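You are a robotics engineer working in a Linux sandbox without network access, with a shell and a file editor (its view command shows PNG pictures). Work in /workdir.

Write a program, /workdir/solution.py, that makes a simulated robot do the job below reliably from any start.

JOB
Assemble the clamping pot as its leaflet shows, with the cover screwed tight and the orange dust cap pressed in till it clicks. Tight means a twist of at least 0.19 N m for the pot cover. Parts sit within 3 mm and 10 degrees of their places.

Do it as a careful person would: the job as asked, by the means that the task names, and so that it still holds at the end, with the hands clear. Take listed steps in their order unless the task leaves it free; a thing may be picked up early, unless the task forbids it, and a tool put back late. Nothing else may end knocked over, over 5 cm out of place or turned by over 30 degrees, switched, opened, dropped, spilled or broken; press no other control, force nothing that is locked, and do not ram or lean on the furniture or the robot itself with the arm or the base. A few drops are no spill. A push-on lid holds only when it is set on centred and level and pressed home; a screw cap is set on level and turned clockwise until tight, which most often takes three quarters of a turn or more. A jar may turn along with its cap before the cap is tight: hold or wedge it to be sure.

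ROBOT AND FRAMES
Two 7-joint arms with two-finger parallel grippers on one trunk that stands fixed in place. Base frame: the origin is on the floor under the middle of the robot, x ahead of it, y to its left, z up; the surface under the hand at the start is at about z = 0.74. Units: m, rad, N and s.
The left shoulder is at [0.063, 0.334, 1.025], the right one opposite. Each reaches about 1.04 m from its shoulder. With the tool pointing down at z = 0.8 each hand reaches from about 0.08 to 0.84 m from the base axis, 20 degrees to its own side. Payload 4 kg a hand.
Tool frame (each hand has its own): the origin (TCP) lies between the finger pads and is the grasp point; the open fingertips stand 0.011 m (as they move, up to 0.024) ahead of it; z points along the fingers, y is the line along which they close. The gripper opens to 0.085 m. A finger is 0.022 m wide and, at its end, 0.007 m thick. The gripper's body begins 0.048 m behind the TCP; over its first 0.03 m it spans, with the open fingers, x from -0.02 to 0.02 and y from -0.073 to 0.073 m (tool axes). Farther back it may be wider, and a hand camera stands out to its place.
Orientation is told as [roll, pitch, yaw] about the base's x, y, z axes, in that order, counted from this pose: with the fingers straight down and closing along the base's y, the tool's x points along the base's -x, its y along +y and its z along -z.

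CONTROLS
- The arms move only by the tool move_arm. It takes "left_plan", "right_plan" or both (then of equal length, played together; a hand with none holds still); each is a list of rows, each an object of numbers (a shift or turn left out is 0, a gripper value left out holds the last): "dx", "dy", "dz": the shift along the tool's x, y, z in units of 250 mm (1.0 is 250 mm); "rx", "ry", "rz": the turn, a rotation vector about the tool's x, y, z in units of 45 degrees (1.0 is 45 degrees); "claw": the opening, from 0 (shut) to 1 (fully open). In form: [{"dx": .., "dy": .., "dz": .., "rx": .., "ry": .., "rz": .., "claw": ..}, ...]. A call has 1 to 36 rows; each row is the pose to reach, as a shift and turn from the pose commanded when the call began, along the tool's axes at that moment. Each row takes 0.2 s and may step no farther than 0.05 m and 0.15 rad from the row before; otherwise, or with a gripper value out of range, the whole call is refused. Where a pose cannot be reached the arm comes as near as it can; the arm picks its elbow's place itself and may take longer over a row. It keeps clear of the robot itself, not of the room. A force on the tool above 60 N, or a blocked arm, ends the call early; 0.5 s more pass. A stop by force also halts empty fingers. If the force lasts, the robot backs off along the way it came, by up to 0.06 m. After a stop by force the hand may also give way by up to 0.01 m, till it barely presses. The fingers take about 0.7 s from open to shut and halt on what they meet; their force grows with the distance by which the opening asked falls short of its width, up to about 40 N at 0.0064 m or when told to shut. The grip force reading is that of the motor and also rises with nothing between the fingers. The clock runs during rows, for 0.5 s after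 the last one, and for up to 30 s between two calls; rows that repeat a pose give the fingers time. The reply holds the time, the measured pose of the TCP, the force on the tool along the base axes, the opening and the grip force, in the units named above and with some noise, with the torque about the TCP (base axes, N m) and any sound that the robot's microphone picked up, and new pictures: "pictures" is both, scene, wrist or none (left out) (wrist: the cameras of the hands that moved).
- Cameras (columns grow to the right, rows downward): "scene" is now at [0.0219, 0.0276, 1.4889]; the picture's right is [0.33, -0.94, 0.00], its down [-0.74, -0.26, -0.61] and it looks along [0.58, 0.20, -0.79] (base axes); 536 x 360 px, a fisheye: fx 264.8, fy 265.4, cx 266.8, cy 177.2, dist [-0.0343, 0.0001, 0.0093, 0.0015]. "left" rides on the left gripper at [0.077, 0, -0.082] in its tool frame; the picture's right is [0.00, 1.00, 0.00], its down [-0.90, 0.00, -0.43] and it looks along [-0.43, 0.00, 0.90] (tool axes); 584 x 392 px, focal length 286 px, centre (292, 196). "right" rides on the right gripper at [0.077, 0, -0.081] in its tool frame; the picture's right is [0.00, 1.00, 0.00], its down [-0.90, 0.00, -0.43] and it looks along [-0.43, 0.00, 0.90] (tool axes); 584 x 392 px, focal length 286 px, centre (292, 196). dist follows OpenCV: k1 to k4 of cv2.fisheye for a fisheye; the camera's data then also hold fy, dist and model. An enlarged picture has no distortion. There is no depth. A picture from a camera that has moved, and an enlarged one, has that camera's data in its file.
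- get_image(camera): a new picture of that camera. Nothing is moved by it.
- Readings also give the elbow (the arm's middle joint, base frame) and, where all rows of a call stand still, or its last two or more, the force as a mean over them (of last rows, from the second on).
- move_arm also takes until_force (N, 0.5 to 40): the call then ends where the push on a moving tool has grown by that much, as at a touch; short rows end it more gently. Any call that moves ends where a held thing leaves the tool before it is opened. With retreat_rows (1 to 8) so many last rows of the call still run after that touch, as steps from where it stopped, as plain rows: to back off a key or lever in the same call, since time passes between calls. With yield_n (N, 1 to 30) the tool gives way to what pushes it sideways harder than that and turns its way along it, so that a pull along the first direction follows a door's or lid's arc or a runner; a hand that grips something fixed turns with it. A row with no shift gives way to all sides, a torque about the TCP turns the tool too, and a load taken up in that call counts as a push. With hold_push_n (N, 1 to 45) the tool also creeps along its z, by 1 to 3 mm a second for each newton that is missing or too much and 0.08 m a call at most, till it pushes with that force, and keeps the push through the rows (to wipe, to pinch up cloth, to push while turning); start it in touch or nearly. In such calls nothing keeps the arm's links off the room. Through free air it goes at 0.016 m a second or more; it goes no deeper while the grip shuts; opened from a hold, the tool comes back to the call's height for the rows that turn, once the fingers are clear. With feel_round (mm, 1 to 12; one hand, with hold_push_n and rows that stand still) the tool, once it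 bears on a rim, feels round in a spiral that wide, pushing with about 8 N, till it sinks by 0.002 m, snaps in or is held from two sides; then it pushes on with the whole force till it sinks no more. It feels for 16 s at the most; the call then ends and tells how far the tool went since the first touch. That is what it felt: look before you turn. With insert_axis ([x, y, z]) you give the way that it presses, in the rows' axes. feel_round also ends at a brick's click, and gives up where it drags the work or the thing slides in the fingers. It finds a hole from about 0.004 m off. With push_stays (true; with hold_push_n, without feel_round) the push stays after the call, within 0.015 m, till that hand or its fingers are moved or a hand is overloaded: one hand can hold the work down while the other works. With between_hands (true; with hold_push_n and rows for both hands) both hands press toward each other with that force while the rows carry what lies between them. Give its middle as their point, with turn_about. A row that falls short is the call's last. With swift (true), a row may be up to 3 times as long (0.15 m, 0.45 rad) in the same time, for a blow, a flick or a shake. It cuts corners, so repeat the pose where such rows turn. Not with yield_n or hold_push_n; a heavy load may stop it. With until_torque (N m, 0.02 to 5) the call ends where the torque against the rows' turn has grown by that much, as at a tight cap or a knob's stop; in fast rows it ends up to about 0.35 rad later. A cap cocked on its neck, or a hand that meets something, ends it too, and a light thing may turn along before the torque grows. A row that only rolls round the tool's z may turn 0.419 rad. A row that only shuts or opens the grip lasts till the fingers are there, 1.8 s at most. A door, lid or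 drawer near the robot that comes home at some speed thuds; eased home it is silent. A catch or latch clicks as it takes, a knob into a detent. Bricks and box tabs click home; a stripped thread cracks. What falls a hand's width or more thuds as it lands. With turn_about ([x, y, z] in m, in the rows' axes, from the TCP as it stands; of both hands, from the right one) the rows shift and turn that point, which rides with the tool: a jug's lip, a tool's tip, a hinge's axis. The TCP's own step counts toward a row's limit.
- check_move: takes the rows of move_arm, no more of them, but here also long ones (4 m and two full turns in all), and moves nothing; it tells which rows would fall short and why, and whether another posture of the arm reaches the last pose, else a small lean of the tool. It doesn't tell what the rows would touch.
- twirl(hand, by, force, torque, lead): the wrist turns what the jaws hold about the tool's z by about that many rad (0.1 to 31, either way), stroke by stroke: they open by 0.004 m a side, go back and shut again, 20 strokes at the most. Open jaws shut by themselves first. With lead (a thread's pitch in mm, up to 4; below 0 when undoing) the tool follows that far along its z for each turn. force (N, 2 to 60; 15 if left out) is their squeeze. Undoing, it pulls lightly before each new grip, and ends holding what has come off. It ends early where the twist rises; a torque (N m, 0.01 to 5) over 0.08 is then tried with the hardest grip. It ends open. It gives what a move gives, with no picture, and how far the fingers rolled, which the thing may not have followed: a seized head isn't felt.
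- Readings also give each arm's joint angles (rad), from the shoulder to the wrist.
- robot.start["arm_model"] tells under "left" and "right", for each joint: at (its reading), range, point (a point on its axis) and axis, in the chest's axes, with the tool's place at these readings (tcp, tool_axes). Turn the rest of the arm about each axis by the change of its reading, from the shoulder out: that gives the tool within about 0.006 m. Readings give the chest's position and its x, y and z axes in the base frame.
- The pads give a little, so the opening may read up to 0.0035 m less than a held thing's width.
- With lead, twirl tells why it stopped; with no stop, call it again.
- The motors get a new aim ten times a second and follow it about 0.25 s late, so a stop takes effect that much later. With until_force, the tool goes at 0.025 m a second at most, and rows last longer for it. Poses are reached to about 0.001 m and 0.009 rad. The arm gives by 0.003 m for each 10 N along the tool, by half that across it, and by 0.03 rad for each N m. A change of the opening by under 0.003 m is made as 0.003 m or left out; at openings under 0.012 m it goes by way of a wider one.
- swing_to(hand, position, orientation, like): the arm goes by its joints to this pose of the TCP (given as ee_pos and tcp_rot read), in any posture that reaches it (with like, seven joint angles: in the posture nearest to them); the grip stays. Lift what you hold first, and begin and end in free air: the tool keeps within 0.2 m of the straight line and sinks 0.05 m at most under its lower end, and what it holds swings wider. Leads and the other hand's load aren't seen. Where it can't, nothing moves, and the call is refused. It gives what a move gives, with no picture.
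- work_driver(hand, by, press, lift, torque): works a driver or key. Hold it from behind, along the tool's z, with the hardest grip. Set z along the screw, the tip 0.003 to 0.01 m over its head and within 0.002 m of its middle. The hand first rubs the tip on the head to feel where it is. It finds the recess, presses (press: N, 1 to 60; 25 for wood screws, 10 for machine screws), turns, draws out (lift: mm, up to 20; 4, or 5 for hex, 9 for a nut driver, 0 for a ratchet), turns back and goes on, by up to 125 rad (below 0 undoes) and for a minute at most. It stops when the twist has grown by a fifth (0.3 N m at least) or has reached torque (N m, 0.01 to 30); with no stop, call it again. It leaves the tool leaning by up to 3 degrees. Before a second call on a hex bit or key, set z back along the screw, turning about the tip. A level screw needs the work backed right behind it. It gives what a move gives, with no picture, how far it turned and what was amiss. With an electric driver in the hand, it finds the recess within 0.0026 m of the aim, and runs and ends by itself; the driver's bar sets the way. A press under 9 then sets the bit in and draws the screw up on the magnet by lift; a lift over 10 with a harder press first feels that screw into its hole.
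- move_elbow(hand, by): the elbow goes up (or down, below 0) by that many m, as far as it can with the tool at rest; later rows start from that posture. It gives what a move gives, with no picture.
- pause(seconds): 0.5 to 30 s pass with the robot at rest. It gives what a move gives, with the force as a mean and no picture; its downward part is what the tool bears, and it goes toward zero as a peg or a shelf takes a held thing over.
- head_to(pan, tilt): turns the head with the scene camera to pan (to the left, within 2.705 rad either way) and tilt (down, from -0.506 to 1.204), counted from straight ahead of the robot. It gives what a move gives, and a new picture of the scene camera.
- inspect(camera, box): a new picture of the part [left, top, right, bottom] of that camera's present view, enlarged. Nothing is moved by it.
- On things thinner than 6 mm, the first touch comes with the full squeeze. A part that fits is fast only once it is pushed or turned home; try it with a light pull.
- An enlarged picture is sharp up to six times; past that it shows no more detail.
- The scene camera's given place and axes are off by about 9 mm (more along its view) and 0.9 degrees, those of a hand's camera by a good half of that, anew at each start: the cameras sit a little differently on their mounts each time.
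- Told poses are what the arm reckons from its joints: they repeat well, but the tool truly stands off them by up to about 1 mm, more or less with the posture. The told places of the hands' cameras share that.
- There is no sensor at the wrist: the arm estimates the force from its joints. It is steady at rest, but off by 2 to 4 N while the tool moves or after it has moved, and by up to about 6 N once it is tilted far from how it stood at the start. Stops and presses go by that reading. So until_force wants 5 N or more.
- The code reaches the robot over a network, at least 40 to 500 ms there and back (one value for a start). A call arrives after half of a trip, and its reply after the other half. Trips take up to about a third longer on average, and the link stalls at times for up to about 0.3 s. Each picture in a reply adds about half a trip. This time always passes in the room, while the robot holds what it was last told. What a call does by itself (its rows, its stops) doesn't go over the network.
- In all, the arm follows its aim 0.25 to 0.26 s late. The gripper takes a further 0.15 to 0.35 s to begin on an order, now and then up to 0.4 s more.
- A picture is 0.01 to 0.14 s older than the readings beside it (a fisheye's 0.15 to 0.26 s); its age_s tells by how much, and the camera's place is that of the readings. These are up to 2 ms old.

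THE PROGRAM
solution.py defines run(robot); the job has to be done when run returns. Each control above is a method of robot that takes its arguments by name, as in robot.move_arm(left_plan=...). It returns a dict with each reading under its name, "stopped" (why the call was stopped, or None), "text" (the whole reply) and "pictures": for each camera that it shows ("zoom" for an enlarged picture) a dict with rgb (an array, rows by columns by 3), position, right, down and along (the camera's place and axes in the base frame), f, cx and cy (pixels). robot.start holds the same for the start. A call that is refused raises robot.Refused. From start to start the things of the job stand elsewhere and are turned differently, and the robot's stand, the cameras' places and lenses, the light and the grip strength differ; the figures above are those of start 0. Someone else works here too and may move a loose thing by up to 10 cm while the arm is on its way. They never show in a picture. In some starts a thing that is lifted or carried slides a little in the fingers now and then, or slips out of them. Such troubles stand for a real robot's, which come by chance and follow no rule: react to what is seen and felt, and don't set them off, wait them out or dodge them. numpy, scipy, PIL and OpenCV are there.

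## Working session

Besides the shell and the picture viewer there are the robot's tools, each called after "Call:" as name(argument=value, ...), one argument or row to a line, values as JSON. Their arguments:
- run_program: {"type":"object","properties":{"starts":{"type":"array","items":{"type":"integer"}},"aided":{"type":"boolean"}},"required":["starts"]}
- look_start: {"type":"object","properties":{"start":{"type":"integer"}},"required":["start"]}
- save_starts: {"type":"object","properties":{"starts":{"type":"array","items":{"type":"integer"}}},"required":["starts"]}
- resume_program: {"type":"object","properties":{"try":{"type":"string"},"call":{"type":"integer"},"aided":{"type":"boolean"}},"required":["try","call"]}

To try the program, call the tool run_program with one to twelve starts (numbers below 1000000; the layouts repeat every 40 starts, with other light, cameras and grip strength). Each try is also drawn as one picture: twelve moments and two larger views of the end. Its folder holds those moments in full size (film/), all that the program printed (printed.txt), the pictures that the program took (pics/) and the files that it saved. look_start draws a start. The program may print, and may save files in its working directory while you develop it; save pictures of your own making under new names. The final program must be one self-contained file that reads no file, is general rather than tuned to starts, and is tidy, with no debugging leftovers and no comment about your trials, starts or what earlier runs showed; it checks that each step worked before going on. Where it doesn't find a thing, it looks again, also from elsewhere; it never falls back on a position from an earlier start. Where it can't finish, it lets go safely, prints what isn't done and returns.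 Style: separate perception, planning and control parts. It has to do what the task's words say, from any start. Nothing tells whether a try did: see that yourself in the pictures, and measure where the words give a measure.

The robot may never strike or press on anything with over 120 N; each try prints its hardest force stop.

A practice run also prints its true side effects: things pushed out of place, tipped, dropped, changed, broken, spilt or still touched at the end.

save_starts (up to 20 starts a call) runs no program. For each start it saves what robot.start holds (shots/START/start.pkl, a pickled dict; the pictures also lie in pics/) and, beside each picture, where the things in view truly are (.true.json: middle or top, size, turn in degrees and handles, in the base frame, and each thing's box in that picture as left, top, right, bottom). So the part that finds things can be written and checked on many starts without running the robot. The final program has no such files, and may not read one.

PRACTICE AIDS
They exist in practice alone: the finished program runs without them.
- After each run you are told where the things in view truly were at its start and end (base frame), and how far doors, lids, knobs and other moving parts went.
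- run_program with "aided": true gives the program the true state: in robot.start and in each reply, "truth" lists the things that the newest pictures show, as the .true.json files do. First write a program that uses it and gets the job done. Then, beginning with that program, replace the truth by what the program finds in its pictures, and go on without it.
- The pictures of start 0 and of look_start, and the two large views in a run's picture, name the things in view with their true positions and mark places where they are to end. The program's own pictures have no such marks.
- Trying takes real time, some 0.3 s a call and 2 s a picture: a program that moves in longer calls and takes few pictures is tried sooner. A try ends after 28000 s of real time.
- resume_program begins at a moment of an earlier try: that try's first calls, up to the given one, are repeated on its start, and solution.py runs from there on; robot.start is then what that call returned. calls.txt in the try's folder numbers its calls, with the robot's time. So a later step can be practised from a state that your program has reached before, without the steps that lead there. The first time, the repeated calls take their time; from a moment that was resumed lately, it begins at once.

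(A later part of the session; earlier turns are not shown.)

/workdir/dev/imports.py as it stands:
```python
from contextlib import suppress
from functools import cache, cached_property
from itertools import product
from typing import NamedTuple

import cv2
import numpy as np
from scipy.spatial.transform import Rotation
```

```bash
cd /workdir && ls && wc -l src/* && cat build.sh && cat src/00_header.py src/10_geometry.py src/15_kit.py
```

```text
build.sh
cal_r0.pkl
dev
dist.py
exp.sh
fit1.py
fitlib.py
lib2.py
lib_explore.py
logm.py
mont.py
pics
runs
shots
solution.py
src
start0
v
    7 src/00_header.py
  102 src/10_geometry.py
  184 src/15_kit.py
  239 src/20_vision.py
  359 src/25_finding.py
  373 src/30_planning.py
  139 src/40_control.py
  430 src/50_job.py
 1833 total
#!/bin/bash
cd /workdir
{ cat src/00_header.py dev/imports.py; for f in src/[1-9]*.py; do [ $f = src/10_geometry.py ] && printf '\n' || printf '\n\n'; cat $f; done; [ "$1" = final ] || cat dev/wrap.py; } > solution.py
python -c "import ast;ast.parse(open('/workdir/solution.py').read())" && wc -l solution.py
"""Assembles the clamping pot: four springs, piston, cage, three balls, cover and dust cap.

The head camera finds the kit's board. Each hand's camera is then calibrated on the pot's
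base, finds the parts, measures each one just before it is gripped and again in the fingers,
and checks it once it is in place. Grips and ways are planned against a model of the bench.
"""

# ======================================================================================
# Geometry
# ======================================================================================

UP = np.array([0.0, 0.0, 1.0])
POINTING_DOWN = np.diag([-1.0, 1.0, -1.0])


def turn(vector):
    """Rotation matrix of a rotation vector."""
    return cv2.Rodrigues(np.array(vector, float))[0]


def wrap(angle, period=2 * np.pi):
    return (angle + period / 2) % period - period / 2


def unit(vector):
    return np.asarray(vector, float) / (np.linalg.norm(vector, axis=-1, keepdims=True) + 1e-12)


def heading(angle):
    return np.array([np.cos(angle), np.sin(angle), 0.0])


def bearing(vector):
    return float(np.arctan2(vector[1], vector[0]))


def gap(a, b):
    """Distance of two points as seen from above."""
    return float(np.hypot(a[0] - b[0], a[1] - b[1]))


def cross(a, b):
    return np.array([a[1] * b[2] - a[2] * b[1], a[2] * b[0] - a[0] * b[2], a[0] * b[1] - a[1] * b[0]])


def arc_between(a, b):
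    """Rotation vector of the shortest turn from direction a to direction b."""
    across = cross(a, b)
    return unit(across) * np.arctan2(np.linalg.norm(across), np.dot(a, b))


def angle_between(axes, other):
    """Angle of the turn from one set of axes to another."""
    return float(np.arccos(min(1.0, max(-1.0, (np.sum(axes * other) - 1) / 2))))


def attitude(yaw, pitch=0.0):
    """Tool axes; the camera looks towards `yaw`, and a positive pitch lifts its side."""
    return turn([0, 0, yaw]) @ turn([0, pitch, 0]) @ POINTING_DOWN


def lean_and_yaw(axes):
    """Splits tool axes into a lean from the vertical (rotation vector) and a yaw."""
    lean = arc_between(-UP, axes[:, 2])
    return lean, bearing((turn(-lean) @ axes @ POINTING_DOWN)[:, 0])


class Pose:
    """A rigid placement: origin p and axes R."""

    def __init__(self, p=(0.0, 0.0, 0.0), R=None):
        self.p = np.array(p, float)
        self.R = np.eye(3) if R is None else np.array(R, float)

    def __matmul__(self, other):
        return Pose(self.p + self.R @ other.p, self.R @ other.R)

    def inverse(self):
        return Pose(-self.R.T @ self.p, self.R.T)

    def apply(self, points):
        return np.asarray(points, float) @ self.R.T + self.p

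    def local(self, points):
        return (np.asarray(points, float) - self.p) @ self.R

    def shifted(self, by):
        return Pose(self.p + by, self.R)

    def raised(self, by):
        return self.shifted(UP * by)

    def at_height(self, z):
        return self.raised(z - self.p[2])

    @property
    def axis(self):
        return self.R[:, 2]

    @property
    def yaw(self):
        return bearing(self.R[:, 0])

    @property
    def tilt(self):
        """Angle between the z axis and the vertical, whichever way it points."""
        return float(np.arccos(min(1.0, abs(self.R[2, 2]))))


# ======================================================================================
# The kit: shapes and measures
# ======================================================================================

MM = 0.001
TABLE_TOP = 0.740
BOARD_TOP = TABLE_TOP + 8 * MM
LEAFLET_WIDTH, LEAFLET_HEIGHT = 0.43, 0.265


class Prism(NamedTuple):
    """An upright box with rounded corners; with no half sides it is a cylinder."""

    low: float
    high: float
    radius: float = 0.0
    half: tuple = (0.0, 0.0)
    at: tuple = (0.0, 0.0)
    yaw: float = 0.0

    def aside(self, points):
        """Signed distance of points from the prism as seen from above."""
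        x, y = points[..., 0] - self.at[0], points[..., 1] - self.at[1]
        cos, sin = np.cos(self.yaw), np.sin(self.yaw)
        u, v = abs(cos * x + sin * y) - self.half[0], abs(cos * y - sin * x) - self.half[1]
        outside = np.hypot(np.maximum(u, 0), np.maximum(v, 0))
        return outside + np.minimum(np.maximum(u, v), 0) - self.radius

    def holds(self, points, depth):
        z = points[..., 2]
        return (self.aside(points) < -depth) & (z > self.low + depth) & (z < self.high - depth)

    def placed(self, pose):
        """An upright prism round this one, once it is moved to the pose (exact if that is level)."""
        ends = pose.apply([[*self.at, self.low], [*self.at, self.high]])
        sag = self.radius * np.sin(pose.tilt)
        heights = ends[:, 2].min() - sag, ends[:, 2].max() + sag
        middle = tuple(ends[:, :2].mean(0))
        if pose.tilt < 0.01:
            return Prism(*heights, self.radius, self.half, middle, self.yaw + pose.yaw)
        rounding = self.radius * np.cos(pose.tilt)
        half = gap(*ends) / 2, self.radius - rounding
        return Prism(*heights, rounding, half, middle, bearing(pose.axis))


def cylinder(radius, low, high, at=(0, 0)):
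    """A cylinder from measures in mm."""
    return Prism(low * MM, high * MM, radius * MM, at=(at[0] * MM, at[1] * MM))


def box(half, low, high, at=(0, 0)):
    """A box from measures in mm."""
    return Prism(low * MM, high * MM, 0.0, (half[0] * MM, half[1] * MM), (at[0] * MM, at[1] * MM))


def circle(radius, z, at=(0, 0)):
    """Points and tangents along a circular edge, from measures in mm."""
    angles = np.linspace(0, 2 * np.pi, 24 + int(1.4 * radius), endpoint=False)
    outward = np.stack([np.cos(angles), np.sin(angles), 0 * angles], axis=1)
    return np.stack([(radius * outward + [*at, z]) * MM, np.cross(UP, outward)])


def rectangle(half, z, at=(0, 0), per_side=16):
    """Points and tangents along the edges of a level rectangle, from measures in mm."""
    corners = np.array([(1, 1, 0), (-1, 1, 0), (-1, -1, 0), (1, -1, 0)]) * [*half, 0] + [*at, z]
    sides = [np.linspace(corners[k - 1], corners[k], per_side, endpoint=False) * MM for k in range(4)]
    return np.hstack([np.stack([side, unit(np.gradient(side, axis=0))]) for side in sides])


class Shape:
    """A solid body, the hollows in it, and the sharp edges that a camera can find on it."""

    def __init__(self, body, edges, hollows=()):
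        self.body, self.edges, self.hollows = body, np.hstack(edges), hollows

    def edges_from(self, eye, up):
        return self.edges

    def outline(self, pose, eye):
        """Points and tangents of the edges that can be seen from `eye`, in the shape's axes."""
        eye = pose.local(eye)
        edges = self.edges_from(eye, UP @ pose.R)
        steps = np.array([1, 2, 4, 7, 10, 14, 19, 25, 35]) * MM
        sight = edges[0] + steps[:, None, None] * unit(eye - edges[0])
        hidden = np.any([prism.holds(sight, 0.15 * MM) for prism in self.body], axis=(0, 1))
        return edges[:, ~hidden]


class Part(Shape):
    """A loose, round part. Its origin is its middle and its z axis is its axis.

    `grip` is its width where it is held (mm). `tips` gives the heights (mm) at which the
    fingertips may stand on it, each with a cost for how poorly they then hold.
    """

    def __init__(self, name, body, edges, grip, tips, hollows=()):
        super().__init__(body, edges, hollows)
        self.name, self.grip, self.tips = name, grip * MM, tips
        self.radius = max(prism.radius for prism in body)
        self.half_height = max(prism.high for prism in body)
        self.small = self.radius < 10 * MM
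        self.ledge = max((prism.high for prism in body if prism.radius > self.grip / 2 + MM), default=-self.half_height)
        rims = [circle(prism.radius / MM, z / MM)[0] for prism in body for z in (prism.low, prism.high)]
        self.surface = np.vstack(rims)

    def stance(self, axes):
        """The height of the middle over a level support, for the part turned like this."""
        return -float((self.surface @ axes[2]).min())


class Ball(Part):
    """A mirror ball. Its edges are its contour and the image of the horizon on it."""

    def edges_from(self, eye, up):
        sight = unit(eye)
        ring = self.edges[0] / self.radius
        contour = ring @ turn(arc_between(UP, sight)).T
        horizon = unit(sight + ring @ turn(arc_between(UP, up)).T - 0.15 * up)
        loops = [np.stack([loop, np.roll(loop, 1, 0) - np.roll(loop, -1, 0)]) for loop in (contour, horizon)]
        return np.hstack(loops) * self.radius

    def outline(self, pose, eye):
        return self.edges_from(pose.local(eye), UP @ pose.R)


CORNERS = np.array([(1, 1), (-1, 1), (-1, -1), (1, -1)])
SPRING_POCKETS = 15 * CORNERS
BALL_POCKETS = [20.1 * heading(k * 2 * np.pi / 3)[:2] for k in range(3)]
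PINS = 44 * CORNERS[1::2]
RACKS = [((17, 87.5), (45, 212.5)), ((13, 65), (-5, 215)), ((20, 20), (-85, -150))]

# The base and the board share their origin: the middle of the base's underside.
BASE = Shape(
    body=[box((55, 55), 0, 11.5), cylinder(33, 11, 21), cylinder(31.4, 11, 22), cylinder(7.5, 22, 46.5),
          cylinder(6, 22, 48)],
    edges=[rectangle((55, 55), 0.3), rectangle((55.1, 55.1), 11.2), circle(31.4, 22.2), circle(6, 48),
           *(circle(7, 21.9, at) for at in SPRING_POCKETS), *(circle(3, 11.4, at) for at in PINS)],
    hollows=[cylinder(7, 13, 22, at) for at in SPRING_POCKETS],
)
BOARD_SLAB = box((149, 339), -8, 0, (-30, 0))
BOARD = Shape(
    body=[BOARD_SLAB, *(box(half, 0, 12, at) for half, at in RACKS)],
    edges=[rectangle(half, 11.9, at) for half, at in RACKS],
    hollows=[*(cylinder(7, 4, 12, (45, 145 + 45 * k)) for k in range(4)),
             *(cylinder(6, 8, 12, (-5, 170 + 45 * k)) for k in range(3)), cylinder(10.6, 4, 12, (-85, -150))],
)

SPRING = Part(
    "spring", [cylinder(6, -11, 11)],
    [circle(5.95, 9.5), circle(5.95, -9.5), circle(5.2, 11), circle(5.2, -11)],
    grip=12, tips={2.5: 0, 4.5: 1.5, 6.5: 4},
)
PISTON = Part(
    "piston", [cylinder(28.3, -8.5, 2.4), cylinder(11.2, 2, 7.5), cylinder(10.2, 2, 8.5)],
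    [circle(28.35, 2.5), circle(8.25, 8.5), circle(10.25, 8.6), circle(11.3, 3)],
    grip=56, tips={-6: 0, -4: 1.2, -2.5: 3},
)
CAGE = Part(
    "cage", [cylinder(28.8, -5.5, 4.9), cylinder(28.3, -5.5, 5.5)],
    [circle(28.4, 5.5), circle(11.9, 5.5), *(circle(6.8, 5.5, at) for at in BALL_POCKETS)],
    grip=58, tips={-3: 0, -0.5: 1.2, 1.5: 3}, hollows=[cylinder(6.8, -1.5, 5.5, at) for at in BALL_POCKETS],
)
BALL = Ball("ball", [cylinder(6, -6, 6)], [circle(6, 0)], grip=12, tips={-3: 0, -2: 2, -4.5: 1})
COVER = Part(
    "cover", [cylinder(38, -35, 19), cylinder(36, -35, 21), cylinder(24.9, 21, 35)],
    [circle(10.2, 35.2), circle(24.9, 35.2), circle(36.1, 21.2), circle(38.1, 18.8)],
    grip=51.5, tips={23.5: 0, 26: 1.5},
)
CAP = Part(
    "dust cap", [cylinder(10, -11.5, 11.5), cylinder(11, -1, 10.5), cylinder(15, -3.5, -0.5)],
    [circle(10, 12), circle(11, 10.5), circle(15, -0.4), circle(15.15, -2.8)],
    grip=22, tips={2: 0, 4: 1.5},
)

# Where the middles of the parts belong (m): in the base's axes, the balls in the cage's.
SPRING_SEATS = [Pose(np.r_[at, 24] * MM) for at in SPRING_POCKETS]
PISTON_SEAT = Pose([0, 0, 43.5 * MM])
CAGE_SEAT = Pose([0, 0, 51.5 * MM])
BALL_SEATS = [Pose(np.r_[at, 4.5] * MM) for at in BALL_POCKETS]
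COVER_SET_ON = Pose([0, 0, 52 * MM])
COVER_SEAT = Pose([0, 0, 47 * MM])
CAP_SET_IN = Pose([0, 0, 87 * MM])
CAP_SEAT = Pose([0, 0, 85.5 * MM])
THREAD_PITCH_MM = 1.5
```

```bash
cd /workdir && cat src/20_vision.py
```

```text
# ======================================================================================
# Perception: pictures, and fitting shapes to them
# ======================================================================================


class View:
    """One picture and the camera that took it."""

    def __init__(self, picture):
        axes = np.array([picture["right"], picture["down"], picture["along"]]).T
        self.camera = Pose(picture["position"], Rotation.from_matrix(axes).as_matrix())
        self.focal = np.array([picture["f"], picture.get("fy", picture["f"])])
        self.middle = np.array([picture["cx"], picture["cy"]]) - 0.5
        self.fisheye = picture.get("dist") if picture.get("model") == "fisheye" else None
        self.rgb = cv2.GaussianBlur(picture["rgb"].astype(np.float32), (0, 0), 0.7)
        self.size = np.array(self.rgb.shape[1::-1])

    def pixels(self, seen):
        """Pixels of points given in the camera's own axes."""
        flat = seen[..., :2] / np.maximum(seen[..., 2:], 1e-3)
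        if self.fisheye is not None:
            spread = np.linalg.norm(flat, axis=-1, keepdims=True) + 1e-9
            angle = np.arctan(spread)
            flat = flat / spread * angle * np.polyval([*self.fisheye[::-1], 1], angle**2)
        return flat * self.focal + self.middle

    def project(self, points):
        return self.pixels(self.camera.local(points))

    def scale(self, point):
        """Pixels per metre at a point."""
        return self.focal[0] / max(self.camera.local(point)[2], 0.01)

    def contains(self, pixels, margin=0.0):
        return np.all((pixels > margin) & (pixels < self.size - 1 - margin), axis=-1)

    def shows(self, point, radius):
        """Whether a round thing lies wholly in the picture."""
        return bool(self.contains(self.project(point), radius * self.scale(point)))

    @cached_property
    def bright(self):
        """The picture with its dark tones spread out."""
        return 16 * np.sqrt(self.rgb + 2)

    @cached_property
    def yellow(self):
        return has_colour(self.rgb, YELLOW).astype(np.uint8)

    def silhouette(self, points, margin):
        """A mask of the convex hull of some points, grown by a margin."""
        hull = cv2.convexHull(np.round(self.project(points)).astype(np.int32))
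        mask = cv2.fillConvexPoly(np.zeros(self.size[::-1], np.uint8), hull, 1)
        return cv2.polylines(mask, [hull], True, 1, 1 + int(2 * margin * self.scale(points[0])))

    def along_ray(self, point, z):
        """The point at height z that is seen at the same pixel."""
        ray = point - self.camera.p
        return self.camera.p + ray * (z - self.camera.p[2]) / ray[2]

    def ground_point(self, pixel, z):
        flat = (np.asarray(pixel) - self.middle) / self.focal
        return self.along_ray(self.camera.apply([*flat, 1.0]), z)


def sample(image, pixels):
    return cv2.remap(image, pixels.astype(np.float32), None, cv2.INTER_LINEAR, None, cv2.BORDER_REPLICATE)


def tints(rgb):
    """How much redder, and how much bluer, than green the pixels are (log ratios)."""
    red, green, blue = np.moveaxis(np.log(rgb + 10), -1, 0)
    return red - green, blue - green


def has_colour(rgb, colour):
    (least_red, most_red), (least_blue, most_blue) = colour
    red, blue = tints(rgb)
    return (red > least_red) & (red < most_red) & (blue > least_blue) & (blue < most_blue)


YELLOW = (-0.08, 0.42), (-9, -0.42)
BRASS = (-0.1, 0.42), (-9, -0.1)
ORANGE = (0.45, 1.0), (-0.7, -0.1)
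BLUE = (-9, -0.12), (0.14, 9)
GREY = (-0.15, 0.15), (-0.14, 0.16)


class TopView:
    """A view redrawn as a map of a level plane, with x to the right and y downward."""

    def __init__(self, view, z, step, bounds=None):
        if bounds is None:
            corners = [view.ground_point(view.size * (corner + 1) / 2, z)[:2] for corner in CORNERS]
            corners = np.clip(corners, view.camera.p[:2] - 0.45, view.camera.p[:2] + 0.45)
            bounds = corners.min(0), corners.max(0)
        x, y = np.meshgrid(*(np.arange(low, high, step) for low, high in zip(*bounds)))
        self.step, self.points = step, np.stack([x, y, np.full_like(x, z)], axis=-1)
        pixels = view.project(self.points)
        self.valid = view.contains(pixels)
        self.rgb = sample(view.rgb, pixels)

    def read(self, image, points):
        """The values of a map at these places."""
        return sample(image.astype(np.float32), (points[..., :2] - self.points[0, 0, :2]) / self.step)

    def spots(self, radius):
        """Offsets (m, as complex numbers) of the pixels round a place."""
        reach = int(radius / self.step) + 2
        line = np.arange(-reach, reach + 1) * self.step
        return line + 1j * line[:, None]

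    def mean(self, image, inner, outer):
        """For each place, the mean of a map between two distances from it."""
        distance = abs(self.spots(outer))
        band = (distance >= inner) & (distance <= outer)
        return cv2.filter2D(image.astype(np.float32), -1, band / band.sum())

    def ring_likeness(self, radii, blur):
        """For each place, how much of circles with these radii lies on edges (0 to 1)."""
        tones = cv2.GaussianBlur(self.rgb, (0, 0), 0.8)
        slope = cv2.Sobel(tones, -1, 1, 0) + 1j * cv2.Sobel(tones, -1, 0, 1)
        field = (slope**2).sum(-1) * self.valid
        size = cv2.GaussianBlur(abs(field), (0, 0), blur / self.step) + 40.0**2
        spots = self.spots(max(radii))
        band = sum(np.exp(-((abs(spots) - radius) / self.step) ** 2) for radius in radii)
        rings = band / band.sum() * np.exp(2j * np.angle(spots))
        return sum(
            cv2.filter2D(cv2.GaussianBlur(part(field), (0, 0), blur / self.step) / size, -1, part(rings))
            for part in (np.real, np.imag)
        )

    def peaks(self, score, least, spacing, most=6):
        """The highest places of a score, best first, no two closer than `spacing`."""
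        score, found = np.where(self.valid, score, 0).astype(np.float32), []
        while len(found) < most and score.max() > least:
            row, column = np.unravel_index(score.argmax(), score.shape)
            found.append(self.points[row, column])
            cv2.circle(score, (int(column), int(row)), int(spacing / self.step), 0, -1)
        return found


class Match(NamedTuple):
    """Edge points of a shape, and where a view shows them."""

    view: View
    points: np.ndarray
    pixels: np.ndarray
    normals: np.ndarray
    expected: int

    def misses(self, seen):
        """Distances (m) of the points from their edges, for a pose in the camera's axes."""
        points = seen.apply(self.points)
        across = ((self.view.pixels(points) - self.pixels) * self.normals).sum(1)
        return across * points[:, 2] / self.view.focal[0]


def match_edges(view, shape, pose, reach):
    """Looks for an edge within `reach` of each visible edge point of the shape."""
    points, tangents = shape.outline(pose, view.camera.p)
    shown = view.contains(view.project(pose.apply(points)), 3)
    points, tangents = points[shown], tangents[shown]
    if not len(points):
        return Match(view, points, np.zeros((0, 2)), np.zeros((0, 2)), 0)
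    pixels = view.project(pose.apply(points))
    along = unit(view.project(pose.apply(points + 1e-4 * tangents)) - pixels)
    normals = along @ [[0, 1], [-1, 0]]
    reach = max(reach * view.scale(pose.p), 1.5)
    offsets = np.arange(-reach - 1, reach + 1.01, 0.5)
    lines = pixels[:, None] + offsets[:, None] * normals[:, None]
    profile = np.mean([sample(view.rgb, lines + k * along[:, None]) for k in (-1.5, 0, 1.5)], axis=0)
    steep = np.linalg.norm(profile[:, 2:] - profile[:, :-2], axis=2)
    before, here, after, offsets = steep[:, :-2], steep[:, 1:-1], steep[:, 2:], offsets[2:-2]
    merit = np.sqrt(here) * ((here >= before) & (here >= after) & (here > 2.5))
    best = np.arange(len(points)), np.argmax(merit * np.exp(-0.5 * (offsets / reach) ** 2), axis=1)
    bend = np.minimum(before[best] - 2 * here[best] + after[best], -1e-6)
    shift = offsets[best[1]] + 0.25 * (before[best] - after[best]) / bend
    found = merit[best] > 0
    return Match(view, points[found], (pixels + shift[:, None] * normals)[found], normals[found], len(points))


def match_hull(view, shape, pose, reach):
    """Compares how far a shape, and the yellow within `reach` of it, extend in each direction."""
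    points, normals = shape.edges[0], circle(8, 0)[1, :, :2]
    pixels = view.project(pose.apply(points))
    margin = reach + 2 / view.scale(pose.p)
    blob = cv2.findNonZero(view.yellow & view.silhouette(pose.apply(points), margin))
    if blob is None:
        return Match(view, points[:0], normals[:0], normals[:0], len(normals))
    hull = cv2.convexHull(blob)[:, 0]
    farthest = np.argmax(pixels @ normals.T, axis=0)
    seen = hull[np.argmax(hull @ normals.T, axis=0)]
    beyond = ((seen - pixels[farthest]) * normals).sum(1) / view.scale(pose.p)
    found = (beyond < reach + 0.7 / view.scale(pose.p)) & (beyond > -2 * reach) & view.contains(seen, 1)
    return Match(view, points[farthest][found], seen[found], normals[found], len(normals))


def match(view, shape, pose, reach):
    return (match_hull if shape is SPRING else match_edges)(view, shape, pose, reach)


def solve(misses, values, spread, tolerance, rounds=3):
    """Robust least squares; each value is drawn towards zero as its `spread` allows."""
    for _ in range(rounds):
        now = misses(values)
        slopes = np.array([misses(values + 1e-6 * step) - now for step in np.eye(len(values))]) / 1e-6
        weighted = slopes * 0.1 / (tolerance**2 + now**2) / (1 + (now / tolerance / 2) ** 2)
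        pull = 1 / np.square(spread)
        values = values - np.linalg.solve(weighted @ slopes.T + np.diag(pull), weighted @ now + pull * values)
    return values


def fit_pose(views, shape, guess, spread, reach, axes=np.eye(3)):
    """Moves a shape from a guessed pose until its edges lie on those in the views.

    `spread` tells how unsure the guess is, along and about the given axes. Returns the
    pose and the share of its edges that the worst view confirms.
    """

    def moved(values):
        return Pose(guess.p + axes @ values[:3], turn(axes @ values[3:]) @ guess.R)

    def misses(values):
        pose = moved(values)
        return np.concatenate([found.misses(found.view.camera.inverse() @ pose) for found in matches])

    values = np.zeros(6)
    for within in np.geomspace(reach, 0.5 * MM, 7):
        matches = [match(view, shape, moved(values), within) for view in views]
        values = solve(misses, values, np.add(spread, 1e-6), within / 3, rounds=2)
    return moved(values), min(agreement(view, shape, moved(values)) for view in views)


def agreement(view, shape, pose):
    """The share of a shape's edges that the view shows where they should be."""
    found = match(view, shape, pose, 0.5 * MM)
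    tolerance = (0.4 if shape is SPRING else 0.2) * MM + 0.5 / view.scale(pose.p)
    return np.sum(abs(found.misses(view.camera.inverse() @ pose)) < tolerance) / max(found.expected, 30)
```

```bash
cd /workdir && cat src/25_finding.py
```

```text
# ======================================================================================
# Perception: finding the board and the parts
# ======================================================================================


def find_board(view):
    """The rough pose of the base, from the blue board in a picture of the head camera."""
    top = TopView(view, BOARD_TOP, 4 * MM, bounds=((0.1, -1.0), (1.3, 1.0)))
    blue = (has_colour(top.rgb, BLUE) & top.valid).astype(np.uint8)
    outline = largest_patch(top, cv2.morphologyEx(blue, cv2.MORPH_OPEN, np.ones((3, 3))))
    if outline is None:
        return None
    middle, sides, degrees = cv2.minAreaRect(outline)
    if not np.allclose(sorted(sides), 2 * np.array(BOARD_SLAB.half), atol=0.04):
        return None
    axes = turn(UP * wrap(np.radians(degrees + 90 * (sides[0] > sides[1])), np.pi))
    return Pose([*middle, BOARD_TOP] - axes @ [*BOARD_SLAB.at, 0], axes)


def find_leaflet(view, base):
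    """Steps that cover the leaflet, which leans back behind the board, in the base's axes."""
    top = TopView(view, TABLE_TOP, 4 * MM, bounds=(base.p[:2] + (0.08, -0.6), base.p[:2] + (0.3, 0.3)))
    paper = (has_colour(top.rgb, GREY) & top.valid & (top.rgb.min(-1) > 110)).astype(np.uint8)
    outline = largest_patch(top, cv2.morphologyEx(paper, cv2.MORPH_CLOSE, np.ones((5, 5))))
    if outline is None or np.ptp(outline[:, 1]) < 0.15:
        return []
    foremost = [(outline[outline[:, 1] == y, 0].min(), y, 0.0) for y in np.unique(outline[:, 1])]
    front = base.local(foremost)

    def on_line(yaw):
        beyond = front @ heading(yaw)
        return front[abs(beyond - np.median(beyond)) < 5 * MM]

    yaw = max(np.arange(-0.6, 0.6, 0.02), key=lambda yaw: len(on_line(yaw)))
    foot = on_line(yaw) @ turn(UP * yaw)
    half = 0.05, LEAFLET_WIDTH - np.ptp(foot[:, 1]) / 2
    middle = np.array([foot[:, 0].mean() + half[0], foot[:, 1].min() + np.ptp(foot[:, 1]) / 2, 0])
    return [
        Prism(0.0, LEAFLET_HEIGHT * (k + 1) / 5, 0.0, half, (turn(UP * yaw) @ (middle + [0.024 * k, 0, 0]))[:2], yaw)
        for k in range(5)
    ]


def largest_patch(top, mask):
    """The outline (x, y) of the largest patch of a mask, or None."""
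    outlines = cv2.findContours(mask, cv2.RETR_EXTERNAL, cv2.CHAIN_APPROX_NONE)[0]
    if not outlines:
        return None
    columns, rows = max(outlines, key=cv2.contourArea)[:, 0].T
    return top.points[rows, columns, :2].astype(np.float32)


def find_base(view, rough):
    """The pose of the base as one close view shows it, or None."""
    top = TopView(view, BOARD_TOP + 22 * MM, MM)
    score = top.ring_likeness([32 * MM], 1.2 * MM) * top.mean(has_colour(top.rgb, GREY), 35 * MM, 50 * MM)
    fits = [
        fit_pose([view], BASE, Pose(point, rough.R).at_height(BOARD_TOP), [5 * MM, 5 * MM, 0.01, 0.015, 0.015, 0.05],
                 4 * MM)
        for point in top.peaks(score, 0.25, 0.03, most=2)
    ]
    pose, quality = max(fits, key=lambda fit: fit[1], default=(None, 0))
    return pose if quality > 0.4 else None


def calibrate(views, poses):
    """Finds how a hand's camera sits askew on its mount, from views of the base taken all round.

    `poses` are the poses of the base that the single views show. Returns the correction of
    the camera, the pose of the base, and the share of its edges that the views then confirm.
    """
    guess = Pose(np.mean([pose.p for pose in poses], axis=0), turn(UP * poses[0].yaw)).at_height(BOARD_TOP)
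    spread = [5 * MM, 5 * MM, 0.01, 0.01, 0.01, 0.01, 0.03, 0.03, 0.1]

    def unpack(values):
        return Pose(values[:3], turn(values[3:6])), guess @ Pose([*values[6:8], 0], turn(UP * values[8]))

    def misses(values):
        skew, base = unpack(values)
        return np.concatenate([found.misses((found.view.camera @ skew).inverse() @ base) for found in matches])

    values = np.zeros(9)
    for reach, tolerance in [(0.5, 20), (0.5, 2), (2, 0.7), (1, 0.3), (0.5, 0.2)]:
        matches = [match(view, BASE, pose, reach * MM) for view, pose in zip(views, poses)]
        values = solve(misses, values, spread, tolerance * MM)
        skew, base = unpack(values)
        if tolerance < 10:
            poses = [view.camera @ (view.camera @ skew).inverse() @ base for view in views]
    return skew, base, np.mean([agreement(view, BASE, pose) for view, pose in zip(views, poses)])


class Sighting:
    """A part, and where it was last seen or put. One under an overhang has a level `way_in` to it."""

    def __init__(self, part, pose, quality=1.0, way_in=None):
        self.part, self.pose, self.quality, self.way_in = part, pose, quality, way_in

    def solids(self):
        return [prism.placed(self.pose) for prism in self.part.body]

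    @property
    def lies(self):
        return self.part is SPRING and self.pose.tilt > np.pi / 4


class Bench:
    """What is known about the work place: its fixed things, the loose parts and the fitted ones."""

    def __init__(self, base, walls):
        self.base, self.walls = base, walls
        self.loose, self.fitted = [], []

    def with_moved(self, seen, there):
        """The bench as it would be with one loose part elsewhere."""
        bench = Bench(self.base, self.walls)
        bench.loose, bench.fitted = [other for other in self.loose if other is not seen] + [there], self.fitted
        return bench

    def riders(self, seen):
        """The loose parts that lie on a disc, except balls that are in the cage's pockets already."""
        pockets = [seen.pose @ seat for seat in BALL_SEATS] if seen.part is CAGE else []
        return [
            other for other in self.loose
            if other is not seen and not seen.part.small and gap(other.pose.p, seen.pose.p) < seen.part.radius
            and not (other.part is BALL and any(sits_in(other, pocket) for pocket in pockets))
        ]

    def remove(self, seen):
        """Forgets a loose part that is taken away, with all that it carries."""
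        self.loose = [other for other in self.loose if gap(other.pose.p, seen.pose.p) > 0.9 * seen.part.radius]

    def solids(self, without=None):
        fixed = [prism.placed(self.base) for prism in BOARD.body + BASE.body + self.walls]
        return fixed + [prism for seen in self.loose + self.fitted if seen is not without for prism in seen.solids()]

    def support(self, points, part):
        """The height of the surface that would bear a part with its middle over these points."""
        discs = [seen for seen in self.loose + self.fitted if not seen.part.small and seen.part is not part]
        bearers = [(BOARD, self.base), (BASE, self.base)] + [(seen.part, seen.pose) for seen in discs if part.small]
        level = np.full(np.shape(points)[:-1], TABLE_TOP)
        for shape, pose in bearers:
            tops = [np.where(solid.aside(points) < 0, solid.high, 0) for solid in placed(shape.body, pose)]
            surface = np.max(tops, axis=0)
            for hollow in placed(shape.hollows, pose) if part.small else []:
                surface = np.where(hollow.aside(points) < -3.5 * MM, hollow.low, surface)
            level = np.maximum(level, surface)
        return level

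    def resting(self, view, point, part, axes=np.eye(3), above=0.0):
        """The pose of a part at rest whose middle, or a point `above` it, is seen at `point`."""
        levels = np.arange(TABLE_TOP + 0.1, TABLE_TOP - 2 * MM, -MM)
        ray = np.array([view.along_ray(point, z) for z in levels + part.stance(axes) + above])
        first = np.argmax(self.support(ray, part) > levels - 0.5 * MM)
        return Pose(ray[first] - UP * above, axes)

    def update(self, view, level=BOARD_TOP):
        """Replaces what was known about the loose parts in a view by what it shows."""
        self.loose = [seen for seen in self.loose if not view.shows(seen.pose.p, seen.part.radius + 0.012)]
        shown = []
        for finder in (find_discs, find_springs, find_balls):
            for seen in finder(view, self, level):
                if any(same_thing(view, seen, other) for other in shown):
                    continue
                shown.append(seen)
                if not any(other.part is seen.part and same_thing(view, seen, other) for other in self.fitted):
                    self.loose = [other for other in self.loose if not same_thing(view, seen, other)] + [seen]
        return [seen for seen in shown if seen in self.loose]


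def placed(prisms, pose):
    return [prism.placed(pose) for prism in prisms]


def same_thing(view, seen, other):
    """Whether two sightings are alike in size and lie on one line of sight."""
    smaller, larger = sorted((seen.part.radius, other.part.radius))
    apart = gap(view.along_ray(seen.pose.p, other.pose.p[2]), other.pose.p)
    return larger < 1.5 * smaller and apart < 1.4 * smaller


# For each disc: the height of its face, the circles on it, its colour and where that shows (mm).
DISC_LOOKS = {
    CAGE: (5.5, [28.4, 12], BRASS, (13, 27)),
    PISTON: (2.5, [28.4], GREY, (13, 26)),
    COVER: (35, [25, 10.2], GREY, (12, 23)),
    CAP: (0, [15], ORANGE, (0, 12)),
}


def find_discs(view, bench, level):
    """Finds the cage, the piston, the cover and the dust cap by their round edges."""
    found = []
    for part, (face, radii, colour, band) in DISC_LOOKS.items():
        top = TopView(view, level + part.half_height + face * MM, 0.8 * MM)
        tinted = top.mean(has_colour(top.rgb, colour), *np.multiply(band, MM)) > (0.15 if part is CAGE else 0.7)
        score = top.ring_likeness(np.multiply(radii, MM), 1.5 * MM) * tinted
        for point in top.peaks(score, 0.2, part.radius, most=3):
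            axes = cage_axes(top, point) if part is CAGE else np.eye(3)
            guess = Pose(point - UP * face * MM, axes)
            fits = [fit_pose([view], part, guess, [6 * MM, 6 * MM, 8 * MM, tilt, tilt, 0.1], 4 * MM) for tilt in (0, 0.15)]
            pose, quality = max(fits, key=lambda fit: fit[1] - 0.3 * fit[0].tilt)
            if quality > 0.6 and view.shows(pose.p, part.radius / 2):
                found.append(Sighting(part, pose, quality))
    return sorted(found, key=lambda seen: (seen.part is not CAGE, -seen.quality))


def cage_axes(top, middle):
    """How the cage with its middle here is turned, by where its three pockets are."""
    pockets = top.ring_likeness([6.8 * MM], MM)
    turns = [turn(UP * yaw) for yaw in np.arange(0, 2 * np.pi / 3, 0.04)]
    places = np.array([[middle + axes @ seat.p for seat in BALL_SEATS] for axes in turns])
    return turns[np.argmax(top.read(pockets, places).sum(1))]


SPRING_ATTITUDES = [np.eye(3)] + [turn(np.pi / 2 * heading(yaw)) for yaw in np.arange(0, np.pi, np.pi / 12)]


def find_springs(view, bench, level):
    """Finds the springs, standing or lying, by the shape of the yellow patches."""
    _, labels = cv2.connectedComponents(view.yellow)
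    cut_off = np.r_[labels[0], labels[-1], labels[:, 0], labels[:, -1]]
    yellow = view.yellow & ~np.isin(labels, cut_off)
    for seen in bench.loose + bench.fitted:
        if seen.part is CAGE:
            yellow[view.silhouette(seen.pose.apply(CAGE.surface), MM) > 0] = 0
    found = []
    for _ in range(10):
        _, labels, stats, middles = cv2.connectedComponentsWithStats(yellow)
        if len(stats) < 2:
            break
        patch = 1 + np.argmax(stats[1:, cv2.CC_STAT_AREA])
        point = view.ground_point(middles[patch], level + 0.01)
        if stats[patch, cv2.CC_STAT_AREA] < (6 * MM * view.scale(point)) ** 2:
            break
        guesses = [slide_spring(view, bench, yellow, bench.resting(view, point, SPRING, axes)) for axes in SPRING_ATTITUDES]
        guess, overlap = max(guesses, key=lambda pair: pair[1])
        pose, quality = fit_pose([view], SPRING, guess, [3 * MM, 3 * MM, MM, 0.03, 0.03, 0.2], 1.5 * MM)
        if overlap + quality > 0.6:
            found.append(Sighting(SPRING, pose, quality))
            yellow[view.silhouette(pose.apply(SPRING.surface), MM) > 0] = 0
        else:
            yellow[labels == patch] = 0
    return found


def slide_spring(view, bench, yellow, pose):
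    """Slides a spring's silhouette to where it best covers the yellow; returns pose and overlap."""
    body, halo = (view.silhouette(pose.apply(SPRING.surface), margin) for margin in (0, 2 * MM))
    bore = np.logical_and(*(view.silhouette(pose.apply(circle(3.5, z)[0]), 0) for z in (-11, 11)))
    middle, reach = tuple(np.round(view.project(pose.p))), int(0.016 * view.scale(pose.p))
    pattern = cv2.getRectSubPix(np.float32(2.0 * body - halo - 2.0 * bore), (2 * reach + 1,) * 2, middle)
    window = cv2.getRectSubPix(np.float32(yellow), (4 * reach + 1,) * 2, middle)
    _, overlap, _, corner = cv2.minMaxLoc(cv2.matchTemplate(window, pattern, cv2.TM_CCORR))
    point = view.ground_point(view.project(pose.p) + corner - reach, pose.p[2])
    return bench.resting(view, point, SPRING, pose.R), overlap / max(np.sum(pattern > 0), 1)


def find_balls(view, bench, level):
    """Finds the balls: a glint in the middle of a grey, round patch."""
    top = TopView(view, level + BALL.radius, 0.5 * MM)
    whiteness = top.rgb.min(-1)
    glint = top.mean(whiteness, 0, 1.1 * MM)
    around = cv2.dilate(glint, np.uint8(abs(abs(top.spots(4 * MM)) - 3.9 * MM) < 0.3 * MM))
    rounded = cv2.dilate(top.ring_likeness([4.6 * MM, 6 * MM], 0.5 * MM), np.ones((7, 7))) > 0.33
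    grey = (top.mean(has_colour(top.rgb, GREY), 1.5 * MM, 3.2 * MM) > 0.85) & (glint > 120)
    pins = bench.base.apply(np.c_[PINS, [11.4, 11.4]] * MM)
    found = []
    for point in top.peaks((glint - around) / (glint + 30) * rounded * grey, 0.17, 8 * MM):
        if all(gap(view.along_ray(point, pin[2]), pin) > 4 * MM for pin in pins):
            guess = bench.resting(view, point, BALL)
            pose, quality = fit_pose([view], BALL, guess, [2 * MM, 2 * MM, 0, 0, 0, 0], 1.5 * MM)
            if quality > 0.35:
                found.append(Sighting(BALL, bench.resting(view, pose.p, BALL), quality))
    return found


def centre_ball(view, middle, along, across):
    """Shifts a ball by up to two vectors, either way, to where its contour shows best; returns place and contrast."""
    steps = np.linspace(-1, 1, 33)
    places = np.array([middle + a * along + b * across for a, b in product(steps, steps)])
    facing = circle(1, 0)[0] @ turn(arc_between(UP, unit(view.camera.p - middle))).T
    inner, outer = (sample(view.bright, view.project(places[:, None] + radius * facing)) for radius in (5.4, 6.5))
    contrast = np.tanh(np.linalg.norm(inner - outer, axis=-1) / 30).mean(1)
    return places[contrast.argmax()], float(contrast.max())


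def find_tucked_ball(view, bench, point):
    """Finds a ball in the shade near a point, in a view from low down: a grey glint in a dark disc."""
    size = view.scale(point) * MM
    tones = cv2.GaussianBlur(view.bright, (0, 0), 1.2 * size)
    whiteness = tones.min(-1)
    peaks = (whiteness == cv2.dilate(whiteness, np.ones((int(6 * size),) * 2))) & (np.ptp(tones, axis=-1) < 22)
    ring, found = circle(8.5, 0)[:1, :, :2] / MM * size, []
    for row, column in np.argwhere(peaks):
        glint = whiteness[row, column] - np.percentile(sample(whiteness, ring + [column, row]), 80)
        middle = view.ground_point([column, row], TABLE_TOP + BALL.radius)
        if glint > 20 and gap(middle, point) < 0.09:
            ahead = heading(bearing(middle - view.camera.p))
            middle, contrast = centre_ball(view, middle, 10 * MM * ahead, 4 * MM * cross(UP, ahead))
            if contrast > 0.55 and bench.support(middle, BALL) == TABLE_TOP and view.shows(middle, BALL.radius):
                found.append(Sighting(BALL, Pose(middle), contrast, way_in=0.035 * ahead))
    return max(found, key=lambda seen: seen.quality, default=None)


def measure(from_above, close_up, bench, seen):
    """Refines a sighting from two directions. A part that is all but level on its support is made so."""
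    part, views = seen.part, [from_above, close_up]
    tilt = 0.0 if part is BALL else 0.15
    pose, _ = fit_pose(views, part, seen.pose, [3 * MM, 3 * MM, 4 * MM, tilt, tilt, 0.1], 2.5 * MM)
    axis = -pose.axis if pose.axis[2] < 0 else pose.axis
    level = unit(axis * [1, 1, 0]) if seen.lies else UP
    flat = Pose(pose.p, turn(arc_between(axis, level)) @ pose.R)
    flat = flat.at_height(float(bench.support(pose.p, part)) + part.stance(flat.R))
    if np.linalg.norm(axis - level) < (0.12 if part.small else 0.07) and abs(flat.p[2] - pose.p[2]) < 3 * MM:
        pose, _ = fit_pose(views, part, flat, [2 * MM, 2 * MM, 0, 0, 0, 0.1], MM)
    near, quality = fit_pose([close_up], part, pose, [MM, MM, 0, 0, 0, 0], MM)
    return Sighting(part, Pose((pose.p + near.p) / 2, pose.R), quality)


def measure_in_hand(view, part, tool, held):
    """Where a part sits in the fingers, given where it was gripped; also returns the fit's quality."""
    gripped = tool @ held
    if part is BALL:
        middle, contrast = centre_ball(view, gripped.p, 5 * MM * tool.R[:, 0], 2.5 * MM * tool.R[:, 1])
        return Pose(tool.local(middle), held.R), contrast

    def best_fit(guesses, spread, reach):
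        fits = [fit_pose([view], part, guess, spread, reach, tool.R) for guess in guesses]
        return max(fits, key=lambda fit: fit[1] - 20 * np.linalg.norm(fit[0].p - gripped.p))

    beside = [gripped.shifted(tool.R[:, :2] @ corner * 1.2 * MM) for corner in CORNERS]
    pose, quality = best_fit([gripped] + beside, [0.7 * MM, 0.7 * MM, 0.1 * MM, 0, 0, 0], 1.5 * MM)
    if quality < 0.75:
        sunk = [Pose(gripped.p - UP * depth * MM, turn(tilt * tool.R[:, 1]) @ gripped.R)
                for depth, tilt in product((0, 4, 8), (0, 0.3, -0.3))]
        slid, better = best_fit(sunk, [1.2 * MM, 1.2 * MM, 4 * MM, 0, 0.15, 0], 3 * MM)
        if better > quality + 0.2:
            pose, quality = slid, better
    return tool.inverse() @ pose, quality


def height_over(view, part, seat):
    """How high a part stands over its seat, from a slanting view; None if it isn't seen there."""
    spread = [0.3 * MM, 0.3 * MM, 4 * MM, 0.05, 0.05, 0]
    fits = [fit_pose([view], part, seat.raised(by * MM), spread, 2.5 * MM) for by in (0, 4)]
    pose, quality = max(fits, key=lambda fit: fit[1])
    return pose.p[2] - seat.p[2] if quality > 0.4 else None


def between_pads(held):
    """A pose in the tool's axes as the closing pads leave it: centred and square between them."""
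    square = turn(arc_between(held.axis, unit(held.axis * [1, 0, 1])))
    return Pose(held.p * [1, 0, 1], square @ held.R)


def sits_in(seen, seat):
    """Whether a part seen from above is in a seat."""
    askew = abs(wrap(seen.pose.yaw - seat.yaw, 2 * np.pi / 3)) if seen.part is CAGE else 0.0
    return gap(seen.pose.p, seat.p) < 2.6 * MM and seen.pose.tilt < 0.12 and askew < 0.14
```

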